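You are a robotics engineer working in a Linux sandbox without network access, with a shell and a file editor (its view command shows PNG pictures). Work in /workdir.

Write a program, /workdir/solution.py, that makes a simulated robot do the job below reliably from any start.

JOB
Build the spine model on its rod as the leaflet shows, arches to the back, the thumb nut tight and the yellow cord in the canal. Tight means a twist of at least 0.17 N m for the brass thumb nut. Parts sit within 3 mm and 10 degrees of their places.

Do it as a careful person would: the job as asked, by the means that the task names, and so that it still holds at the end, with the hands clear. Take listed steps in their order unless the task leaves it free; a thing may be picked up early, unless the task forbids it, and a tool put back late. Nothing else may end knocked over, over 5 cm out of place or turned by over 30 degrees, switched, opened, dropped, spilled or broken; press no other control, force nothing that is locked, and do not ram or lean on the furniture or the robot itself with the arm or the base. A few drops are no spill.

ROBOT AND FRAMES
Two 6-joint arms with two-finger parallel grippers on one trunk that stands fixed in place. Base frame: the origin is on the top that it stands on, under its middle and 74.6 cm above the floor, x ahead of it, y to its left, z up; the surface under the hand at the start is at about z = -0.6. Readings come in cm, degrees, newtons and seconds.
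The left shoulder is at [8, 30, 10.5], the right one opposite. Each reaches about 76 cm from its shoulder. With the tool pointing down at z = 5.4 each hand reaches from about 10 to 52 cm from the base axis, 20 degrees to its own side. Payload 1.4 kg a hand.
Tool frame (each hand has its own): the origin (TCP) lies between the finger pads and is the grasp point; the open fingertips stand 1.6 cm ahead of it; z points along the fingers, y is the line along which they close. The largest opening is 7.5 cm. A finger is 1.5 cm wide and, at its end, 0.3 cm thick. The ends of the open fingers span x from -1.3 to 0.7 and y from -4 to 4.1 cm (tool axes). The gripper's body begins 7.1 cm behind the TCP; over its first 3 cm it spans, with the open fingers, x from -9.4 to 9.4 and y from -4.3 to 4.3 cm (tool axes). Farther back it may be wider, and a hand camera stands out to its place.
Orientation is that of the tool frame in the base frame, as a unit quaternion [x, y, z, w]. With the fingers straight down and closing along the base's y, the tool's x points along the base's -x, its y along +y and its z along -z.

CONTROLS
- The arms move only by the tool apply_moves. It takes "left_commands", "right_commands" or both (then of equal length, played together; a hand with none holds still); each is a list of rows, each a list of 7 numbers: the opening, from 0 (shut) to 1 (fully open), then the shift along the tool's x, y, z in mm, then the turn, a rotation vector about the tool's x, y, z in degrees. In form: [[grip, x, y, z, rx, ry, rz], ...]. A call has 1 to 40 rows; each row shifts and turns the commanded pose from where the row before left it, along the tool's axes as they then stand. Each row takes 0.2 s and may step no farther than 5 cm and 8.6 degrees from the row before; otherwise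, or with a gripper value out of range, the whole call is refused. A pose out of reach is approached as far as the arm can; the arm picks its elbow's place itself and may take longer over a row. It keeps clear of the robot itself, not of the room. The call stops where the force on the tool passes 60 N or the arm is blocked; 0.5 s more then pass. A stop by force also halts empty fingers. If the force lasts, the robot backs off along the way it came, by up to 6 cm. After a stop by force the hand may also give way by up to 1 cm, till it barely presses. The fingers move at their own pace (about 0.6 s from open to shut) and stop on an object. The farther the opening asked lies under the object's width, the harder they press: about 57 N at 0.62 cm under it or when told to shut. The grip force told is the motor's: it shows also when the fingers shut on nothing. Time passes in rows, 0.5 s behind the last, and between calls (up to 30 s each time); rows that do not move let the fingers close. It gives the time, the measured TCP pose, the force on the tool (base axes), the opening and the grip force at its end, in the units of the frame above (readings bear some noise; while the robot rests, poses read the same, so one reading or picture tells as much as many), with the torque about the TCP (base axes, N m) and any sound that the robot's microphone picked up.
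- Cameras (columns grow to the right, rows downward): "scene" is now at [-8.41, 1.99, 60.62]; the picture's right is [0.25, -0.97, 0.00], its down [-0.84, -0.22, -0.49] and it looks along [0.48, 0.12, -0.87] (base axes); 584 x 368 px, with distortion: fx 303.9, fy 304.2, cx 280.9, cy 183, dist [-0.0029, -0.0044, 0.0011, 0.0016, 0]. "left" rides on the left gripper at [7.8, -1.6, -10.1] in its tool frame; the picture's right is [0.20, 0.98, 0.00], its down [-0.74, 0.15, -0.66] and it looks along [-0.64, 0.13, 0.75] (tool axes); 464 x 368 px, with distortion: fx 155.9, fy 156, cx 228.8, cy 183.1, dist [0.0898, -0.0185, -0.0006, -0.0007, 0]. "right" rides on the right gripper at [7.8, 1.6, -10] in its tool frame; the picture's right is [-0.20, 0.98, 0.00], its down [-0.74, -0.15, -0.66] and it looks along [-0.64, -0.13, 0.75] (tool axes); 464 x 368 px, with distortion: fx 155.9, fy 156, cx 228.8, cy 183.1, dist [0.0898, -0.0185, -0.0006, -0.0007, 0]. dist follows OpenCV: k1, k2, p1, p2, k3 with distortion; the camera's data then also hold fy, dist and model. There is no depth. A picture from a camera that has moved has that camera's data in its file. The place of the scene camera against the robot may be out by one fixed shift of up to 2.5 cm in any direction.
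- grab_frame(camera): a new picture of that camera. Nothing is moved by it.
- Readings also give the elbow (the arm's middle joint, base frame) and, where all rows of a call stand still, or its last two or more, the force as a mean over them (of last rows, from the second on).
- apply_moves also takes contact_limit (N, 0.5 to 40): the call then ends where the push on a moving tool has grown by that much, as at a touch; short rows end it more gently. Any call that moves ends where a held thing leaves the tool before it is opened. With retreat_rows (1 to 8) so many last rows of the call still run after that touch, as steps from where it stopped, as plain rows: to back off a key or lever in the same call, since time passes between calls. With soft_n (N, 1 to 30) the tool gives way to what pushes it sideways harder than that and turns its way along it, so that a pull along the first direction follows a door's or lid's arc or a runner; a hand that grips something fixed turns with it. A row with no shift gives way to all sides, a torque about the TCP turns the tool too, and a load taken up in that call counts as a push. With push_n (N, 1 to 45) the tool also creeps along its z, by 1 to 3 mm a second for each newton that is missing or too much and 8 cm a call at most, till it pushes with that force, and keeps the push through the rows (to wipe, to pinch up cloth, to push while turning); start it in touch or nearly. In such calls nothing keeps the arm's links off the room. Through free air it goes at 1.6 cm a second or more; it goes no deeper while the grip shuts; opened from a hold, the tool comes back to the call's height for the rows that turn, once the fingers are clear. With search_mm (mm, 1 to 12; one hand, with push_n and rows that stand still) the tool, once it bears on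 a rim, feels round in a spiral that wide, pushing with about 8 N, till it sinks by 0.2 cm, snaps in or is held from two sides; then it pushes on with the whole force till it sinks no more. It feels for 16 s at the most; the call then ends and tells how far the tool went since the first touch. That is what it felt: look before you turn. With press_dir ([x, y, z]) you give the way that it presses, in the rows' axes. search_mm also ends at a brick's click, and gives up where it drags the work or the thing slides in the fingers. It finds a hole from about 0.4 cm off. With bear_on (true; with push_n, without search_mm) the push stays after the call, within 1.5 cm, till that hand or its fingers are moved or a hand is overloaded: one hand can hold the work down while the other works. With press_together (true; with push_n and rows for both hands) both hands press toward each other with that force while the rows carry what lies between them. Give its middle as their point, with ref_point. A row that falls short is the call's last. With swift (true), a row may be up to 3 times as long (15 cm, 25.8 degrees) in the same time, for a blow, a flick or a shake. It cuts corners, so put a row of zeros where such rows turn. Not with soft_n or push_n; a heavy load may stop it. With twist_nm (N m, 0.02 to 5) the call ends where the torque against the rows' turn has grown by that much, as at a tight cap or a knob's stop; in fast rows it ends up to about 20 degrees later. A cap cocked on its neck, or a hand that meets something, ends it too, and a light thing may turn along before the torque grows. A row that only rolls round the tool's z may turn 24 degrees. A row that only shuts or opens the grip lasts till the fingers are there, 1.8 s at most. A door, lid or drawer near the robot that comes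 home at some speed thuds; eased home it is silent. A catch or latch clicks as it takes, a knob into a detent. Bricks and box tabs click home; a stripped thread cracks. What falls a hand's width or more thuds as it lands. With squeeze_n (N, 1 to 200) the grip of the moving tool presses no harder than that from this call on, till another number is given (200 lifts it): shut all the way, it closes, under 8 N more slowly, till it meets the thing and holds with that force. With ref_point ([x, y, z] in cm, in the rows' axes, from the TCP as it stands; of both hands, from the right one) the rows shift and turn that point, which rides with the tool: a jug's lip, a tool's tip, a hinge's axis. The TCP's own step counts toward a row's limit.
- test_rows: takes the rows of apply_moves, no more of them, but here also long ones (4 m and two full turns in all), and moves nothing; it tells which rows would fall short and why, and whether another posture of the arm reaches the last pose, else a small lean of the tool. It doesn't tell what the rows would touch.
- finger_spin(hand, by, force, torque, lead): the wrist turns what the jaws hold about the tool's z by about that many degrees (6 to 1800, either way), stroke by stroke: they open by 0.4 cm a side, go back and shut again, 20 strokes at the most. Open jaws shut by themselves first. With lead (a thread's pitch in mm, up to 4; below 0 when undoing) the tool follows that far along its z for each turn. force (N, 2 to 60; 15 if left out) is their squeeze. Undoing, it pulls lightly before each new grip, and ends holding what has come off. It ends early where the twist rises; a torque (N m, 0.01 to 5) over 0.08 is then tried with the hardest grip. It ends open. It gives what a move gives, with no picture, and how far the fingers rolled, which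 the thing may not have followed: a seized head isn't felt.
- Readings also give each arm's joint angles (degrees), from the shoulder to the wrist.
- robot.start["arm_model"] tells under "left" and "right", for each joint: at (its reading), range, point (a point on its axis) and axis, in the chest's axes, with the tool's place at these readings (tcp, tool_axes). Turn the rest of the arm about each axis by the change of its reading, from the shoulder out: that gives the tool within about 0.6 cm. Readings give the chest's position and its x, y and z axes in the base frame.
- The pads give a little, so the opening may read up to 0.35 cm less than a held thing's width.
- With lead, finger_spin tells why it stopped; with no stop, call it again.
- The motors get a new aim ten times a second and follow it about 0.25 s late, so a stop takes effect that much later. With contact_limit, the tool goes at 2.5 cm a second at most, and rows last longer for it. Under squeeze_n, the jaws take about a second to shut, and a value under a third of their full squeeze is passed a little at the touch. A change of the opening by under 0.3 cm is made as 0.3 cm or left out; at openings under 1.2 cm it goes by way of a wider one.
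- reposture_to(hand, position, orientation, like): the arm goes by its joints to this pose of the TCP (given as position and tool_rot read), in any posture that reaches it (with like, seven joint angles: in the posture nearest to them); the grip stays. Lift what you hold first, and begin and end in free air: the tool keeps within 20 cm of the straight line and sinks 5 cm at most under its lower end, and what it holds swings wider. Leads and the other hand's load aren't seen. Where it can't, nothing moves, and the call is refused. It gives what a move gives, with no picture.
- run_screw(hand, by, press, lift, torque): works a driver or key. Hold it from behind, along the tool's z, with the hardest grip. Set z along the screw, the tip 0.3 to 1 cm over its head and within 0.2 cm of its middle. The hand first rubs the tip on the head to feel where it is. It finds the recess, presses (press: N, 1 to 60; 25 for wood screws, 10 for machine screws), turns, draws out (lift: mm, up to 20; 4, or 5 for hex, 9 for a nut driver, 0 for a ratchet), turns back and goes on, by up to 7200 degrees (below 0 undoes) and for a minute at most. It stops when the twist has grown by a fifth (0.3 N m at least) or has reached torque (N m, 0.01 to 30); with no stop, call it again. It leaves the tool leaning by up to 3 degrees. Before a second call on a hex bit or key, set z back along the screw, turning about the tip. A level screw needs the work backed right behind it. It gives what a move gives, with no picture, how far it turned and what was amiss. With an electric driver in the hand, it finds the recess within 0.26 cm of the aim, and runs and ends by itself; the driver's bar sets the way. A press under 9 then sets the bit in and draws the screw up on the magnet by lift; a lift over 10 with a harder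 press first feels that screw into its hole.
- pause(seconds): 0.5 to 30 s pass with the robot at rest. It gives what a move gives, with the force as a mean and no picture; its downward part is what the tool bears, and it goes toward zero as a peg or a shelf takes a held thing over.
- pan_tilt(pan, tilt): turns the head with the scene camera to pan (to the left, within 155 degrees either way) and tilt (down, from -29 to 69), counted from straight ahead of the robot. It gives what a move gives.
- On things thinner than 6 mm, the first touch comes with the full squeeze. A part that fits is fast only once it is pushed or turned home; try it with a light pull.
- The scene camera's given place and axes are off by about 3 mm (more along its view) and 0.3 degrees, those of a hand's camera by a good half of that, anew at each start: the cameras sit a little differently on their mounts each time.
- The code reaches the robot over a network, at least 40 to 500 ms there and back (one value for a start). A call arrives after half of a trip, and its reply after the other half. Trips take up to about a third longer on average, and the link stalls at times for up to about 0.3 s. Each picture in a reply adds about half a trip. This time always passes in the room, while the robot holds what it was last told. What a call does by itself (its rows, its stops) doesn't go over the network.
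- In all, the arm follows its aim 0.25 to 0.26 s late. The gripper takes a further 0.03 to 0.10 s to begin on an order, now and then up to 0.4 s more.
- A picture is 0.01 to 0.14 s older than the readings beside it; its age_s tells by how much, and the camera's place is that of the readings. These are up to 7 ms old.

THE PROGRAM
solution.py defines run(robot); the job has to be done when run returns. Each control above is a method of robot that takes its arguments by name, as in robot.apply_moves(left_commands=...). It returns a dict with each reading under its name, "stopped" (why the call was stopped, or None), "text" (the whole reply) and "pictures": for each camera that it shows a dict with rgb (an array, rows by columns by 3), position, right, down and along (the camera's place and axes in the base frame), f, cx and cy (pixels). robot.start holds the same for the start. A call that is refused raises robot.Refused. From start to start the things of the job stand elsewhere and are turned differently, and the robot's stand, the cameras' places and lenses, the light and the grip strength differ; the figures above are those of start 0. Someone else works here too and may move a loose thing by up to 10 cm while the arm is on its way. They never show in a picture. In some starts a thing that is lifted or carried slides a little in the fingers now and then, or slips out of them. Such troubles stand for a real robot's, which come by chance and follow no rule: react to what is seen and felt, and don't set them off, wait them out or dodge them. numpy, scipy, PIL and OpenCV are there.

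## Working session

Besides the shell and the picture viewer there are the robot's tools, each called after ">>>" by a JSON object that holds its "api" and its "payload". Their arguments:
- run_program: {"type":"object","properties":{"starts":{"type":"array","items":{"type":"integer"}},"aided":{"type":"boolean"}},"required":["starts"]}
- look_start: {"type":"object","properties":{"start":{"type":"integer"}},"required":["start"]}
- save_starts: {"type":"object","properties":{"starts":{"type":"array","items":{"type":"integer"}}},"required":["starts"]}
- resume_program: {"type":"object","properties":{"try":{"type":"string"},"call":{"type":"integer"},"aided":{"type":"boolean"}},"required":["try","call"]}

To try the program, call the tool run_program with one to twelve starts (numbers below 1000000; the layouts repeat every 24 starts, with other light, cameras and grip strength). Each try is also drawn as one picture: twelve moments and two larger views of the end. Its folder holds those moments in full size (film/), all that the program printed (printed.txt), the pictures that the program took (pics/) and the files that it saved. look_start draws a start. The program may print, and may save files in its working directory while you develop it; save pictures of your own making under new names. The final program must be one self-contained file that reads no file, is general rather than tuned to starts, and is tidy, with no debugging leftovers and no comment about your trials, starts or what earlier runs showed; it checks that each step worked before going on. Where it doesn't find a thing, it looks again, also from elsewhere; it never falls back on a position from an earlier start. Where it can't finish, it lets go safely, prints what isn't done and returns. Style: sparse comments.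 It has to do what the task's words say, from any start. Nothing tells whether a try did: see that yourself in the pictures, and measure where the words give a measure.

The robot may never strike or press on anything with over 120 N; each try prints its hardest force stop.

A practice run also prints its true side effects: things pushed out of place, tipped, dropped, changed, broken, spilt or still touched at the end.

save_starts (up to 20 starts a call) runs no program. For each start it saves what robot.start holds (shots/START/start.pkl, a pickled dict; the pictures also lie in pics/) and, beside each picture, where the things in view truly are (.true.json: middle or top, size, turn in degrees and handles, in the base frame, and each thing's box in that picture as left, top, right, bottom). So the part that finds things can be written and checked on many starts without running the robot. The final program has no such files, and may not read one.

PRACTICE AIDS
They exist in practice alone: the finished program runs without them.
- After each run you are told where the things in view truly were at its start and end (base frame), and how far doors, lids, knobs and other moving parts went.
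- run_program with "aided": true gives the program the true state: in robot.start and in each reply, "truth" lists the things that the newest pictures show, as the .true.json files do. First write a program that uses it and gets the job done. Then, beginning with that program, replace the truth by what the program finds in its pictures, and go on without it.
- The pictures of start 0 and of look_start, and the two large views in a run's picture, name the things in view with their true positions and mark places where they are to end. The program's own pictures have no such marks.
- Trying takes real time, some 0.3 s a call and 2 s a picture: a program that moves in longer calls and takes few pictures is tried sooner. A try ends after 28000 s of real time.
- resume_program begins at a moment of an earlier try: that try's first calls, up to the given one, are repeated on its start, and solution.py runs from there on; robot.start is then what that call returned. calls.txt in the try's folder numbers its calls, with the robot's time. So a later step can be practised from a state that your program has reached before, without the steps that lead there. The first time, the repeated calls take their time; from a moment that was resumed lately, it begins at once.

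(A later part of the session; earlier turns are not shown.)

>>> {"api": "run_program", "payload": {"starts": [364,365,366,367,368,369,370,371,372,373,374,375]}}

```text
start 364: the program ran to its end; ended at 1462 s after 794 calls; force stops 0; side effects: none; picture: runs/069_start364/film.png
truly, at the start (base frame, cm): spinal disc middle [28.6, 36.0, 0.3], turned 159.0 degrees; red tipped vertebra middle [37.0, 44.4, 1.2], turned -1.0 degrees; spinal disc middle [13.4, -0.6, 0.3], turned -51.0 degrees; orange tipped vertebra middle [13.2, 43.1, 1.2], turned 138.0 degrees; spinal disc middle [16.9, 8.3, 0.3], turned 167.0 degrees; yellow tipped vertebra middle [17.6, 70.7, 1.1], turned -9.0 degrees; spinal disc middle [49.8, 8.6, 0.3], turned 49.0 degrees; green tipped vertebra middle [16.7, 19.9, 1.1], turned 63.0 degrees; spinal disc middle [25.9, 6.0, 0.3], turned 42.0 degrees; blue tipped vertebra middle [57.3, 72.1, 1.1], turned -4.0 degrees; spinal disc middle [49.0, -1.5, 0.3], turned -176.0 degrees; purple tipped vertebra middle [15.9, 59.2, 1.0], turned 98.0 degrees; black collar middle [41.4, -4.0, 0.3], turned 30.0 degrees; spinal cord model middle [43.9, -0.8, 0.7], turned -178.0 degrees; brass thumb nut middle [37.9, 5.0, 0.6], turned -35.0 degrees; spine stand middle [35.7, 20.8, 13.5], turned -90.0 degrees
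truly, at the end (base frame, cm): spinal disc middle [34.4, 20.7, 12.4], turned 89.0 degrees; red tipped vertebra middle [37.1, 20.7, 7.5], turned -92.0 degrees; spinal disc middle [34.4, 20.7, 22.0], turned 88.0 degrees; orange tipped vertebra middle [37.1, 20.7, 10.8], turned -92.0 degrees; spinal disc middle [34.4, 20.7, 18.9], turned -93.0 degrees; yellow tipped vertebra middle [37.2, 20.6, 14.1], turned -93.0 degrees; spinal disc middle [34.4, 20.8, 5.9], turned 90.0 degrees; green tipped vertebra middle [37.2, 20.6, 17.3], turned -93.0 degrees; spinal disc middle [34.4, 20.7, 15.7], turned 89.0 degrees; blue tipped vertebra middle [37.2, 20.6, 20.5], turned -93.0 degrees; spinal disc middle [34.4, 20.8, 9.2], turned -91.0 degrees; purple tipped vertebra middle [37.2, 20.5, 23.5], turned -94.0 degrees; black collar middle [34.4, 20.9, 25.0], turned 36.0 degrees; spinal cord model middle [37.3, 20.8, 21.8], turned 109.0 degrees; brass thumb nut middle [34.4, 20.7, 26.2], turned 118.0 degrees
Trouble: the left arm stopped: stopped in row 3 (left hand): the held thing left the tool; the commanded pose is now the measured one
The model is built.

start 365: the program ran to its end; ended at 1209 s after 684 calls; force stops 0; side effects: none; picture: runs/069_start365/film.png
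truly, at the start (base frame, cm): spinal disc middle [8.6, -7.2, -0.1], turned 17.0 degrees; red tipped vertebra middle [35.4, 31.8, 0.8], turned 62.0 degrees; spinal disc middle [42.0, -11.7, -0.1], turned -24.0 degrees; orange tipped vertebra middle [12.2, 49.3, 0.8], turned 123.0 degrees; spinal disc middle [29.9, -12.6, -0.1], turned -14.0 degrees; yellow tipped vertebra middle [28.3, 62.7, 0.7], turned -150.0 degrees; spinal disc middle [12.7, 13.7, -0.1], turned -111.0 degrees; green tipped vertebra middle [47.3, 27.1, 0.7], turned 77.0 degrees; spinal disc middle [50.2, -14.3, -0.1], turned -24.0 degrees; blue tipped vertebra middle [48.1, 50.1, 0.7], turned -76.0 degrees; spinal disc middle [52.2, 0.9, -0.1], turned -62.0 degrees; purple tipped vertebra middle [17.5, 29.9, 0.6], turned -35.0 degrees; black collar middle [38.3, -0.4, -0.1], turned -48.0 degrees; spinal cord model middle [53.4, -14.5, 0.7], turned 93.0 degrees; brass thumb nut middle [40.5, -6.4, 0.2], turned 175.0 degrees; cord holder middle [39.2, -25.8, 3.4], turned -97.0 degrees
truly, at the end (base frame, cm): spinal disc middle [34.4, 14.1, 21.7], turned 84.0 degrees; red tipped vertebra middle [37.0, 13.8, 7.2], turned -96.0 degrees; spinal disc middle [34.4, 14.1, 8.8], turned 83.0 degrees; orange tipped vertebra middle [37.0, 13.8, 10.5], turned -96.0 degrees; spinal disc middle [34.3, 14.1, 15.3], turned 84.0 degrees; yellow tipped vertebra middle [37.1, 13.7, 13.7], turned -96.0 degrees; spinal disc middle [34.4, 14.1, 18.5], turned -96.0 degrees; green tipped vertebra middle [37.1, 13.7, 17.0], turned -97.0 degrees; spinal disc middle [34.4, 14.1, 12.1], turned 83.0 degrees; blue tipped vertebra middle [37.1, 13.8, 20.1], turned -96.0 degrees; spinal disc middle [34.4, 14.0, 5.5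], turned 83.0 degrees; purple tipped vertebra middle [37.2, 13.9, 23.2], turned -93.0 degrees; black collar middle [34.3, 14.1, 24.7], turned -30.0 degrees; spinal cord model middle [37.1, 13.5, 21.5], turned -138.0 degrees; brass thumb nut middle [34.3, 14.0, 25.8], turned -161.0 degrees
The model is built.

start 366: the program ran to its end; ended at 1236 s after 677 calls; force stops 0; side effects: none; picture: runs/069_start366/film.png
truly, at the start (base frame, cm): spinal disc middle [52.2, -1.8, -0.1], turned -79.0 degrees; red tipped vertebra middle [45.8, 50.5, 0.8], turned -88.0 degrees; spinal disc middle [11.4, 13.6, -0.1], turned 111.0 degrees; orange tipped vertebra middle [33.0, 34.7, 0.8], turned -107.0 degrees; spinal disc middle [49.4, -14.3, -0.1], turned -41.0 degrees; yellow tipped vertebra middle [14.6, 62.6, 0.8], turned 35.0 degrees; spinal disc middle [22.4, -18.9, -0.1], turned -57.0 degrees; green tipped vertebra middle [45.5, 35.9, 0.7], turned 91.0 degrees; spinal disc middle [32.8, -13.9, -0.1], turned 157.0 degrees; blue tipped vertebra middle [44.6, 62.6, 0.7], turned 11.0 degrees; spinal disc middle [57.6, 16.2, -0.1], turned -142.0 degrees; purple tipped vertebra middle [20.2, 46.1, 0.6], turned 162.0 degrees; black collar middle [19.3, -6.3, 0.0], turned 49.0 degrees; spinal cord model middle [47.6, -2.2, 0.6], turned -107.0 degrees; brass thumb nut middle [7.0, -4.6, 0.2], turned 114.0 degrees; cord holder middle [41.9, -22.6, 3.4], turned -96.0 degrees
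truly, at the end (base frame, cm): spinal disc middle [36.7, 17.2, 8.8], turned -97.0 degrees; red tipped vertebra middle [39.3, 17.0, 7.2], turned -97.0 degrees; spinal disc middle [36.7, 17.2, 18.5], turned 84.0 degrees; orange tipped vertebra middle [39.4, 17.0, 10.5], turned -96.0 degrees; spinal disc middle [36.7, 17.3, 12.1], turned 84.0 degrees; yellow tipped vertebra middle [39.4, 16.9, 13.7], turned -96.0 degrees; spinal disc middle [36.7, 17.3, 21.7], turned 85.0 degrees; green tipped vertebra middle [39.4, 17.0, 17.0], turned -95.0 degrees; spinal disc middle [36.7, 17.3, 15.3], turned -96.0 degrees; blue tipped vertebra middle [39.5, 17.0, 20.1], turned -96.0 degrees; purple tipped vertebra middle [39.5, 16.9, 23.2], turned -97.0 degrees; black collar middle [36.7, 17.3, 24.7], turned 124.0 degrees; spinal cord model middle [39.6, 17.2, 21.5], turned 93.0 degrees; brass thumb nut middle [36.7, 17.2, 25.9], turned 92.0 degrees
Trouble: the left arm stopped: stopped in row 4 (left hand): the held thing left the tool; the commanded pose is now the measured one
The model is built.

start 367: the program ran to its end; ended at 1135 s after 647 calls; force stops 0; side effects: none; picture: runs/069_start367/film.png
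truly, at the start (base frame, cm): spinal disc middle [34.3, -65.4, -0.5], turned 158.0 degrees; red tipped vertebra middle [37.9, 10.4, 0.4], turned -162.0 degrees; spinal disc middle [24.6, -65.9, -0.5], turned 98.0 degrees; orange tipped vertebra middle [20.5, -15.9, 0.4], turned 145.0 degrees; spinal disc middle [30.8, -35.3, -0.5], turned -142.0 degrees; yellow tipped vertebra middle [14.2, 16.3, 0.4], turned -93.0 degrees; spinal disc middle [42.1, -57.9, -0.5], turned 150.0 degrees; green tipped vertebra middle [38.9, -3.6, 0.3], turned 91.0 degrees; spinal disc middle [60.9, -30.2, -0.5], turned 7.0 degrees; blue tipped vertebra middle [25.7, 26.2, 0.3], turned -4.0 degrees; purple tipped vertebra middle [28.4, 5.8, 0.2], turned -175.0 degrees; spinal cord model middle [40.7, -35.5, -0.1], turned 75.0 degrees; brass thumb nut middle [58.9, -23.9, -0.2], turned 75.0 degrees; spine stand middle [38.6, -18.5, 12.8], turned -84.0 degrees; cord holder middle [51.1, -56.4, 3.0], turned -84.0 degrees; leaflet middle [60.6, 3.6, 12.4], turned -78.0 degrees
truly, at the end (base frame, cm): spinal disc middle [37.4, -18.6, 18.1], turned -84.0 degrees; red tipped vertebra middle [40.1, -18.3, 6.8], turned -83.0 degrees; spinal disc middle [37.4, -18.6, 21.3], turned 96.0 degrees; orange tipped vertebra middle [40.1, -18.3, 10.1], turned -84.0 degrees; spinal disc middle [37.4, -18.6, 8.4], turned -83.0 degrees; yellow tipped vertebra middle [40.1, -18.2, 13.3], turned -83.0 degrees; spinal disc middle [37.4, -18.6, 14.9], turned -84.0 degrees; green tipped vertebra middle [40.1, -18.3, 16.6], turned -85.0 degrees; spinal disc middle [37.4, -18.6, 5.1], turned -84.0 degrees; blue tipped vertebra middle [40.2, -18.3, 19.7], turned -84.0 degrees; spinal disc middle [37.4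, -18.6, 11.7], turned -84.0 degrees; purple tipped vertebra middle [40.2, -18.3, 22.8], turned -84.0 degrees; black collar middle [37.3, -18.6, 24.3], turned -105.0 degrees; spinal cord model middle [40.3, -18.4, 21.1], turned 106.0 degrees; brass thumb nut middle [37.4, -18.6, 25.5], turned 37.0 degrees
The model is built.

start 368: the program ran to its end; ended at 1472 s after 872 calls; force stops 0; side effects: none; picture: runs/069_start368/film.png
truly, at the start (base frame, cm): spinal disc middle [42.8, -5.7, -0.3], turned -57.0 degrees; red tipped vertebra middle [51.3, 45.7, 0.6], turned -123.0 degrees; spinal disc middle [29.1, -41.1, -0.3], turned 55.0 degrees; orange tipped vertebra middle [10.7, 10.0, 0.6], turned 9.0 degrees; spinal disc middle [53.0, -12.3, -0.3], turned 176.0 degrees; yellow tipped vertebra middle [35.6, 51.5, 0.5], turned 57.0 degrees; spinal disc middle [48.5, -21.5, -0.3], turned -108.0 degrees; green tipped vertebra middle [39.2, 30.3, 0.5], turned 142.0 degrees; spinal disc middle [42.3, -15.0, -0.3], turned 173.0 degrees; blue tipped vertebra middle [54.0, 58.8, 0.5], turned 18.0 degrees; spinal disc middle [27.9, -9.2, -0.3], turned 25.0 degrees; purple tipped vertebra middle [24.6, 30.5, 0.4], turned -158.0 degrees; black collar middle [18.3, -7.6, -0.3], turned 134.0 degrees; spinal cord model middle [54.1, -9.1, 0.1], turned 112.0 degrees; brass thumb nut middle [12.9, -14.9, 0.0], turned 70.0 degrees; cord holder middle [36.3, -29.2, 3.2], turned -102.0 degrees
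truly, at the end (base frame, cm): spinal disc middle [35.3, 11.0, 5.3], turned -102.0 degrees; red tipped vertebra middle [37.8, 10.4, 6.9], turned -104.0 degrees; spinal disc middle [35.3, 11.0, 21.4], turned -105.0 degrees; orange tipped vertebra middle [37.9, 10.3, 10.2], turned -105.0 degrees; spinal disc middle [35.3, 11.0, 8.5], turned 76.0 degrees; yellow tipped vertebra middle [37.9, 10.2, 13.5], turned -106.0 degrees; spinal disc middle [35.2, 11.0, 18.2], turned 75.0 degrees; green tipped vertebra middle [37.9, 10.2, 16.7], turned -106.0 degrees; spinal disc middle [35.3, 11.0, 11.8], turned -104.0 degrees; blue tipped vertebra middle [38.0, 10.2, 19.8], turned -106.0 degrees; spinal disc middle [35.3, 11.0, 15.1], turned 75.0 degrees; purple tipped vertebra middle [38.0, 10.2, 22.9], turned -107.0 degrees; black collar middle [35.2, 11.0, 24.4], turned -175.0 degrees; spinal cord model middle [38.1, 10.4, 21.2], turned 66.0 degrees; brass thumb nut middle [35.2, 11.0, 25.6], turned -104.0 degrees
Trouble: the left arm stopped: stopped in row 7 (left hand): the held thing left the tool; the commanded pose is now the measured one
The model is built.

start 369: the program ran to its end; ended at 1345 s after 792 calls; force stops 0; side effects: none; picture: runs/069_start369/film.png
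truly, at the start (base frame, cm): spinal disc middle [16.4, 3.7, -0.5], turned 99.0 degrees; red tipped vertebra middle [39.9, 31.4, 0.4], turned 15.0 degrees; spinal disc middle [45.0, -17.9, -0.5], turned -59.0 degrees; orange tipped vertebra middle [22.7, 35.3, 0.4], turned 99.0 degrees; spinal disc middle [16.2, -15.4, -0.5], turned -91.0 degrees; yellow tipped vertebra middle [31.1, 55.7, 0.3], turned 48.0 degrees; spinal disc middle [41.8, -7.6, -0.5], turned 101.0 degrees; green tipped vertebra middle [49.0, 0.5, 0.3], turned 165.0 degrees; spinal disc middle [25.4, -1.4, -0.5], turned -161.0 degrees; blue tipped vertebra middle [45.2, 46.0, 0.3], turned -27.0 degrees; spinal disc middle [34.4, -3.3, -0.5], turned 2.0 degrees; purple tipped vertebra middle [20.3, 17.0, 0.2], turned -146.0 degrees; black collar middle [18.1, -3.9, -0.5], turned -132.0 degrees; spinal cord model middle [38.3, -29.2, -0.1], turned 174.0 degrees; brass thumb nut middle [28.8, -10.1, -0.2], turned -81.0 degrees; cord holder middle [43.8, -30.9, 3.0], turned -85.0 degrees
truly, at the end (base frame, cm): spinal disc middle [35.5, 10.4, 18.1], turned 75.0 degrees; red tipped vertebra middle [38.1, 9.8, 6.7], turned -103.0 degrees; spinal disc middle [35.5, 10.3, 11.6], turned 76.0 degrees; orange tipped vertebra middle [38.1, 9.8, 10.0], turned -103.0 degrees; spinal disc middle [35.5, 10.4, 21.2], turned -105.0 degrees; yellow tipped vertebra middle [38.2, 9.7, 13.3], turned -105.0 degrees; green tipped vertebra middle [38.2, 9.8, 16.5], turned -104.0 degrees; spinal disc middle [35.5, 10.4, 14.9], turned -104.0 degrees; blue tipped vertebra middle [38.2, 9.7, 19.6], turned -105.0 degrees; spinal disc middle [35.5, 10.4, 8.3], turned 76.0 degrees; purple tipped vertebra middle [38.2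, 9.7, 22.7], turned -104.0 degrees; black collar middle [35.5, 10.5, 24.2], turned -60.0 degrees; spinal cord model middle [38.3, 9.9, 21.0], turned 85.0 degrees; brass thumb nut middle [35.5, 10.4, 25.4], turned 99.0 degrees
Trouble: the left arm stopped: fell short
The model is built.

start 370: the program ran to its end; ended at 1459 s after 748 calls; force stops 0; side effects: none; picture: runs/069_start370/film.png
truly, at the start (base frame, cm): spinal disc middle [37.5, -0.6, 0.2], turned 38.0 degrees; red tipped vertebra middle [31.6, 36.5, 1.1], turned -102.0 degrees; spinal disc middle [50.5, 7.1, 0.2], turned -8.0 degrees; orange tipped vertebra middle [15.7, 7.8, 1.1], turned -171.0 degrees; spinal disc middle [16.9, -13.8, 0.2], turned -17.0 degrees; yellow tipped vertebra middle [24.3, 58.1, 1.0], turned 68.0 degrees; spinal disc middle [30.8, -11.2, 0.2], turned 67.0 degrees; green tipped vertebra middle [42.4, 29.3, 1.0], turned 86.0 degrees; spinal disc middle [14.9, 27.6, 0.2], turned -126.0 degrees; blue tipped vertebra middle [36.4, 53.2, 1.0], turned -22.0 degrees; spinal disc middle [43.5, -7.4, 0.2], turned -108.0 degrees; purple tipped vertebra middle [17.7, 36.7, 0.9], turned 75.0 degrees; black collar middle [17.0, -24.2, 0.2], turned -31.0 degrees; spinal cord model middle [46.0, -2.0, 0.6], turned -163.0 degrees; brass thumb nut middle [46.1, -20.3, 0.5], turned -72.0 degrees; cord holder middle [36.9, -25.0, 3.7], turned -99.0 degrees
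truly, at the end (base frame, cm): spinal disc middle [33.2, 14.9, 9.1], turned 80.0 degrees; red tipped vertebra middle [35.9, 14.4, 7.4], turned -100.0 degrees; spinal disc middle [33.3, 14.9, 5.8], turned 80.0 degrees; orange tipped vertebra middle [35.9, 14.3, 10.7], turned -101.0 degrees; spinal disc middle [33.2, 14.9, 21.9], turned 78.0 degrees; yellow tipped vertebra middle [36.0, 14.4, 14.0], turned -102.0 degrees; spinal disc middle [33.3, 14.9, 15.6], turned 80.0 degrees; green tipped vertebra middle [36.0, 14.3, 17.2], turned -103.0 degrees; spinal disc middle [33.3, 14.9, 18.8], turned -102.0 degrees; blue tipped vertebra middle [36.0, 14.3, 20.4], turned -103.0 degrees; spinal disc middle [33.3, 14.9, 12.3], turned -105.0 degrees; purple tipped vertebra middle [36.0, 14.3, 23.4], turned -103.0 degrees; black collar middle [33.2, 15.0, 24.9], turned 41.0 degrees; spinal cord model middle [36.2, 14.5, 21.8], turned 89.0 degrees; brass thumb nut middle [33.2, 14.9, 26.1], turned 128.0 degrees
The model is built.

start 371: the program ran to its end; ended at 1227 s after 679 calls; force stops 0; side effects: none; picture: runs/069_start371/film.png
truly, at the start (base frame, cm): spinal disc middle [21.2, -10.0, -0.1], turned -29.0 degrees; red tipped vertebra middle [41.5, 21.5, 0.8], turned -84.0 degrees; spinal disc middle [45.1, -21.2, -0.1], turned 75.0 degrees; orange tipped vertebra middle [11.4, 13.5, 0.8], turned 126.0 degrees; yellow tipped vertebra middle [26.0, 25.5, 0.8], turned -125.0 degrees; spinal disc middle [37.2, -29.9, -0.1], turned -5.0 degrees; green tipped vertebra middle [41.0, 9.7, 0.7], turned -63.0 degrees; spinal disc middle [21.0, -23.5, -0.1], turned -42.0 degrees; blue tipped vertebra middle [40.0, 35.5, 0.7], turned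 -109.0 degrees; spinal disc middle [49.3, -12.6, -0.1], turned 71.0 degrees; purple tipped vertebra middle [18.0, 1.3, 0.6], turned -98.0 degrees; black collar middle [35.0, -39.7, 0.0], turned -14.0 degrees; spinal cord model middle [50.6, -32.1, 0.3], turned 148.0 degrees; brass thumb nut middle [28.6, -23.8, 0.2], turned -179.0 degrees; cord holder middle [45.9, -47.4, 3.4], turned -88.0 degrees; leaflet middle [58.7, 17.6, 12.8], turned -91.0 degrees
truly, at the end (base frame, cm): spinal disc middle [35.0, -8.8, 15.3], turned -88.0 degrees; red tipped vertebra middle [37.8, -8.7, 7.2], turned -88.0 degrees; spinal disc middle [35.0, -8.8, 8.8], turned 92.0 degrees; orange tipped vertebra middle [37.8, -8.7, 10.5], turned -88.0 degrees; spinal disc middle [35.0, -8.8, 21.7], turned -88.0 degrees; yellow tipped vertebra middle [37.8, -8.7, 13.7], turned -88.0 degrees; spinal disc middle [35.1, -8.8, 12.1], turned -87.0 degrees; green tipped vertebra middle [37.9, -8.7, 17.0], turned -89.0 degrees; spinal disc middle [35.0, -8.7, 18.5], turned 92.0 degrees; blue tipped vertebra middle [37.8, -8.7, 20.1], turned -89.0 degrees; purple tipped vertebra middle [37.9, -8.6, 23.2], turned -88.0 degrees; black collar middle [35.0, -8.7, 24.7], turned 16.0 degrees; spinal cord model middle [38.0, -8.8, 21.5], turned 99.0 degrees; brass thumb nut middle [35.1, -8.7, 25.9], turned -178.0 degrees
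The model is built.

start 372: the program ran to its end; ended at 1368 s after 679 calls; force stops 0; side effects: none; picture: runs/069_start372/film.png
truly, at the start (base frame, cm): spinal disc middle [53.6, -14.8, -0.2], turned 21.0 degrees; red tipped vertebra middle [38.5, 54.0, 0.6], turned -44.0 degrees; spinal disc middle [18.6, -16.3, -0.2], turned 16.0 degrees; orange tipped vertebra middle [7.8, 48.2, 0.6], turned 91.0 degrees; spinal disc middle [20.0, -27.7, -0.2], turned -13.0 degrees; yellow tipped vertebra middle [14.6, 68.3, 0.6], turned 76.0 degrees; spinal disc middle [12.3, 19.8, -0.2], turned -154.0 degrees; green tipped vertebra middle [33.8, 41.4, 0.6], turned -89.0 degrees; spinal disc middle [18.9, 30.1, -0.2], turned -138.0 degrees; blue tipped vertebra middle [39.6, 67.4, 0.6], turned -9.0 degrees; spinal disc middle [22.4, 14.8, -0.2], turned 81.0 degrees; purple tipped vertebra middle [21.8, 39.4, 0.5], turned 78.0 degrees; black collar middle [12.3, -6.9, -0.2], turned 166.0 degrees; spinal cord model middle [50.3, 14.9, 0.2], turned 98.0 degrees; brass thumb nut middle [47.9, 10.0, 0.1], turned 52.0 degrees; spine stand middle [33.9, 21.6, 13.0], turned -86.0 degrees
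truly, at the end (base frame, cm): spinal disc middle [32.7, 21.5, 15.2], turned 95.0 degrees; red tipped vertebra middle [35.4, 21.7, 7.0], turned -86.0 degrees; spinal disc middle [32.7, 21.5, 18.4], turned 94.0 degrees; orange tipped vertebra middle [35.4, 21.7, 10.3], turned -87.0 degrees; spinal disc middle [32.7, 21.5, 21.5], turned 95.0 degrees; yellow tipped vertebra middle [35.5, 21.7, 13.6], turned -86.0 degrees; spinal disc middle [32.7, 21.5, 12.0], turned -85.0 degrees; green tipped vertebra middle [35.4, 21.7, 16.8], turned -86.0 degrees; spinal disc middle [32.7, 21.5, 8.7], turned -86.0 degrees; blue tipped vertebra middle [35.5, 21.7, 20.0], turned -86.0 degrees; spinal disc middle [32.7, 21.5, 5.4], turned 93.0 degrees; purple tipped vertebra middle [35.5, 21.8, 23.1], turned -83.0 degrees; black collar middle [32.6, 21.5, 24.6], turned -107.0 degrees; spinal cord model middle [35.6, 21.7, 21.4], turned 109.0 degrees; brass thumb nut middle [32.7, 21.5, 25.7], turned 18.0 degrees
The model is built.

start 373: the program ran to its end; ended at 1346 s after 778 calls; force stops 0; side effects: none; picture: runs/069_start373/film.png
truly, at the start (base frame, cm): spinal disc middle [25.8, -2.1, 0.3], turned 131.0 degrees; red tipped vertebra middle [47.2, 45.0, 1.2], turned 90.0 degrees; spinal disc middle [41.8, -16.3, 0.3], turned 19.0 degrees; orange tipped vertebra middle [20.0, 35.3, 1.2], turned 130.0 degrees; spinal disc middle [47.0, -29.2, 0.3], turned 101.0 degrees; yellow tipped vertebra middle [23.8, 55.1, 1.2], turned -57.0 degrees; spinal disc middle [58.4, 2.9, 0.3], turned -6.0 degrees; green tipped vertebra middle [42.7, 34.4, 1.1], turned 90.0 degrees; spinal disc middle [40.0, -1.9, 0.3], turned 144.0 degrees; blue tipped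 vertebra middle [41.0, 63.8, 1.1], turned -134.0 degrees; spinal disc middle [27.0, -27.5, 0.3], turned 139.0 degrees; purple tipped vertebra middle [17.7, 17.8, 1.0], turned 69.0 degrees; black collar middle [14.2, -19.5, 0.4], turned 127.0 degrees; spinal cord model middle [16.3, -12.0, 0.7], turned 44.0 degrees; brass thumb nut middle [20.8, 9.3, 0.6], turned -85.0 degrees; cord holder middle [37.7, -24.8, 3.8], turned -99.0 degrees
truly, at the end (base frame, cm): spinal disc middle [34.2, 15.1, 12.5], turned -100.0 degrees; red tipped vertebra middle [36.8, 14.7, 7.6], turned -100.0 degrees; spinal disc middle [34.3, 15.1, 15.7], turned 78.0 degrees; orange tipped vertebra middle [36.9, 14.6, 10.8], turned -101.0 degrees; spinal disc middle [34.3, 15.2, 18.9], turned -102.0 degrees; yellow tipped vertebra middle [36.9, 14.6, 14.1], turned -103.0 degrees; spinal disc middle [34.2, 15.2, 5.9], turned 80.0 degrees; green tipped vertebra middle [37.0, 14.6, 17.3], turned -102.0 degrees; spinal disc middle [34.2, 15.1, 9.2], turned -99.0 degrees; blue tipped vertebra middle [37.0, 14.6, 20.5], turned -101.0 degrees; spinal disc middle [34.2, 15.2, 22.0], turned -102.0 degrees; purple tipped vertebra middle [37.0, 14.6, 23.5], turned -102.0 degrees; black collar middle [34.2, 15.3, 25.1], turned -146.0 degrees; spinal cord model middle [37.0, 14.9, 21.9], turned 91.0 degrees; brass thumb nut middle [34.2, 15.2, 26.2], turned 73.0 degrees
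The model is built.

start 374: the program ran to its end; ended at 1369 s after 803 calls; force stops 0; side effects: none; picture: runs/069_start374/film.png
truly, at the start (base frame, cm): spinal disc middle [46.5, -34.0, -0.3], turned 146.0 degrees; red tipped vertebra middle [14.6, -7.9, 0.6], turned 120.0 degrees; spinal disc middle [57.9, -26.3, -0.3], turned -103.0 degrees; orange tipped vertebra middle [21.1, -24.2, 0.6], turned -48.0 degrees; spinal disc middle [30.7, -40.5, -0.3], turned 131.0 degrees; yellow tipped vertebra middle [17.4, 20.8, 0.5], turned 17.0 degrees; spinal disc middle [53.1, -14.8, -0.3], turned -154.0 degrees; green tipped vertebra middle [43.7, 1.6, 0.5], turned -48.0 degrees; spinal disc middle [38.7, -34.9, -0.3], turned -105.0 degrees; blue tipped vertebra middle [34.4, 25.9, 0.5], turned -141.0 degrees; spinal disc middle [29.7, -56.9, -0.3], turned -6.0 degrees; purple tipped vertebra middle [30.3, 13.6, 0.4], turned -69.0 degrees; black collar middle [52.9, -30.1, -0.3], turned -11.0 degrees; spinal cord model middle [39.5, -48.8, 0.1], turned -152.0 degrees; brass thumb nut middle [70.4, -50.6, 0.0], turned 95.0 degrees; spine stand middle [38.5, -17.7, 12.9], turned -83.0 degrees
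truly, at the end (base frame, cm): spinal disc middle [37.3, -17.8, 11.8], turned 94.0 degrees; red tipped vertebra middle [39.9, -17.5, 6.9], turned -85.0 degrees; spinal disc middle [37.2, -17.8, 8.5], turned -86.0 degrees; orange tipped vertebra middle [40.0, -17.6, 10.2], turned -86.0 degrees; spinal disc middle [37.2, -17.8, 18.2], turned 93.0 degrees; yellow tipped vertebra middle [40.0, -17.6, 13.5], turned -85.0 degrees; spinal disc middle [37.2, -17.8, 5.3], turned -85.0 degrees; green tipped vertebra middle [40.0, -17.6, 16.7], turned -86.0 degrees; spinal disc middle [37.2, -17.8, 15.1], turned -87.0 degrees; blue tipped vertebra middle [40.0, -17.6, 19.8], turned -87.0 degrees; spinal disc middle [37.2, -17.8, 21.4], turned 92.0 degrees; purple tipped vertebra middle [40.0, -17.7, 22.9], turned -87.0 degrees; black collar middle [37.2, -17.7, 24.4], turned -16.0 degrees; spinal cord model middle [39.9, -17.9, 21.2], turned 109.0 degrees; brass thumb nut middle [37.2, -17.8, 25.6], turned -147.0 degrees
Trouble: the red sticks on the rod
Trouble: the right arm stopped: stopped in row 4 (right hand): the held thing left the tool; the commanded pose is now the measured one
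Trouble: the right arm stopped: stopped in row 4 (right hand): the held thing left the tool; the commanded pose is now the measured one
The model is built.

start 375: the program ran to its end; ended at 1346 s after 844 calls; force stops 0; side effects: none; picture: runs/069_start375/film.png
truly, at the start (base frame, cm): spinal disc middle [53.7, -31.6, -0.4], turned 20.0 degrees; red tipped vertebra middle [39.8, 16.0, 0.4], turned -76.0 degrees; spinal disc middle [36.8, -55.5, -0.4], turned 14.0 degrees; orange tipped vertebra middle [20.0, -3.8, 0.4], turned -41.0 degrees; spinal disc middle [25.7, -30.1, -0.4], turned -159.0 degrees; yellow tipped vertebra middle [19.7, 33.7, 0.4], turned 55.0 degrees; spinal disc middle [55.1, -14.3, -0.4], turned -39.0 degrees; green tipped vertebra middle [41.4, 4.1, 0.4], turned 86.0 degrees; spinal disc middle [24.1, -58.0, -0.4], turned 2.0 degrees; blue tipped vertebra middle [36.7, 31.0, 0.4], turned -69.0 degrees; spinal disc middle [49.0, -23.8, -0.4], turned 29.0 degrees; purple tipped vertebra middle [25.6, 14.2, 0.3], turned 160.0 degrees; black collar middle [38.9, -32.0, -0.4], turned 72.0 degrees; spinal cord model middle [59.6, -49.9, 0.0], turned -169.0 degrees; brass thumb nut middle [28.7, -47.4, -0.1], turned 85.0 degrees; leaflet middle [59.7, 15.7, 12.4], turned -81.0 degrees
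truly, at the end (base frame, cm): spinal disc middle [36.5, -12.4, 11.7], turned 98.0 degrees; red tipped vertebra middle [39.2, -12.1, 6.8], turned -84.0 degrees; spinal disc middle [36.5, -12.4, 18.1], turned 96.0 degrees; orange tipped vertebra middle [39.3, -12.1, 10.1], turned -83.0 degrees; spinal disc middle [36.6, -12.4, 14.9], turned -84.0 degrees; yellow tipped vertebra middle [39.3, -12.1, 13.4], turned -82.0 degrees; spinal disc middle [36.6, -12.4, 5.2], turned -83.0 degrees; green tipped vertebra middle [39.3, -12.0, 16.6], turned -83.0 degrees; spinal disc middle [36.5, -12.4, 21.3], turned 97.0 degrees; blue tipped vertebra middle [39.3, -12.0, 19.7], turned -82.0 degrees; spinal disc middle [36.6, -12.5, 8.4], turned 99.0 degrees; purple tipped vertebra middle [39.3, -12.0, 22.8], turned -83.0 degrees; black collar middle [36.5, -12.4, 24.3], turned 84.0 degrees; spinal cord model middle [39.4, -12.1, 21.1], turned 127.0 degrees; brass thumb nut middle [36.5, -12.4, 25.5], turned -116.0 degrees
The model is built.
```

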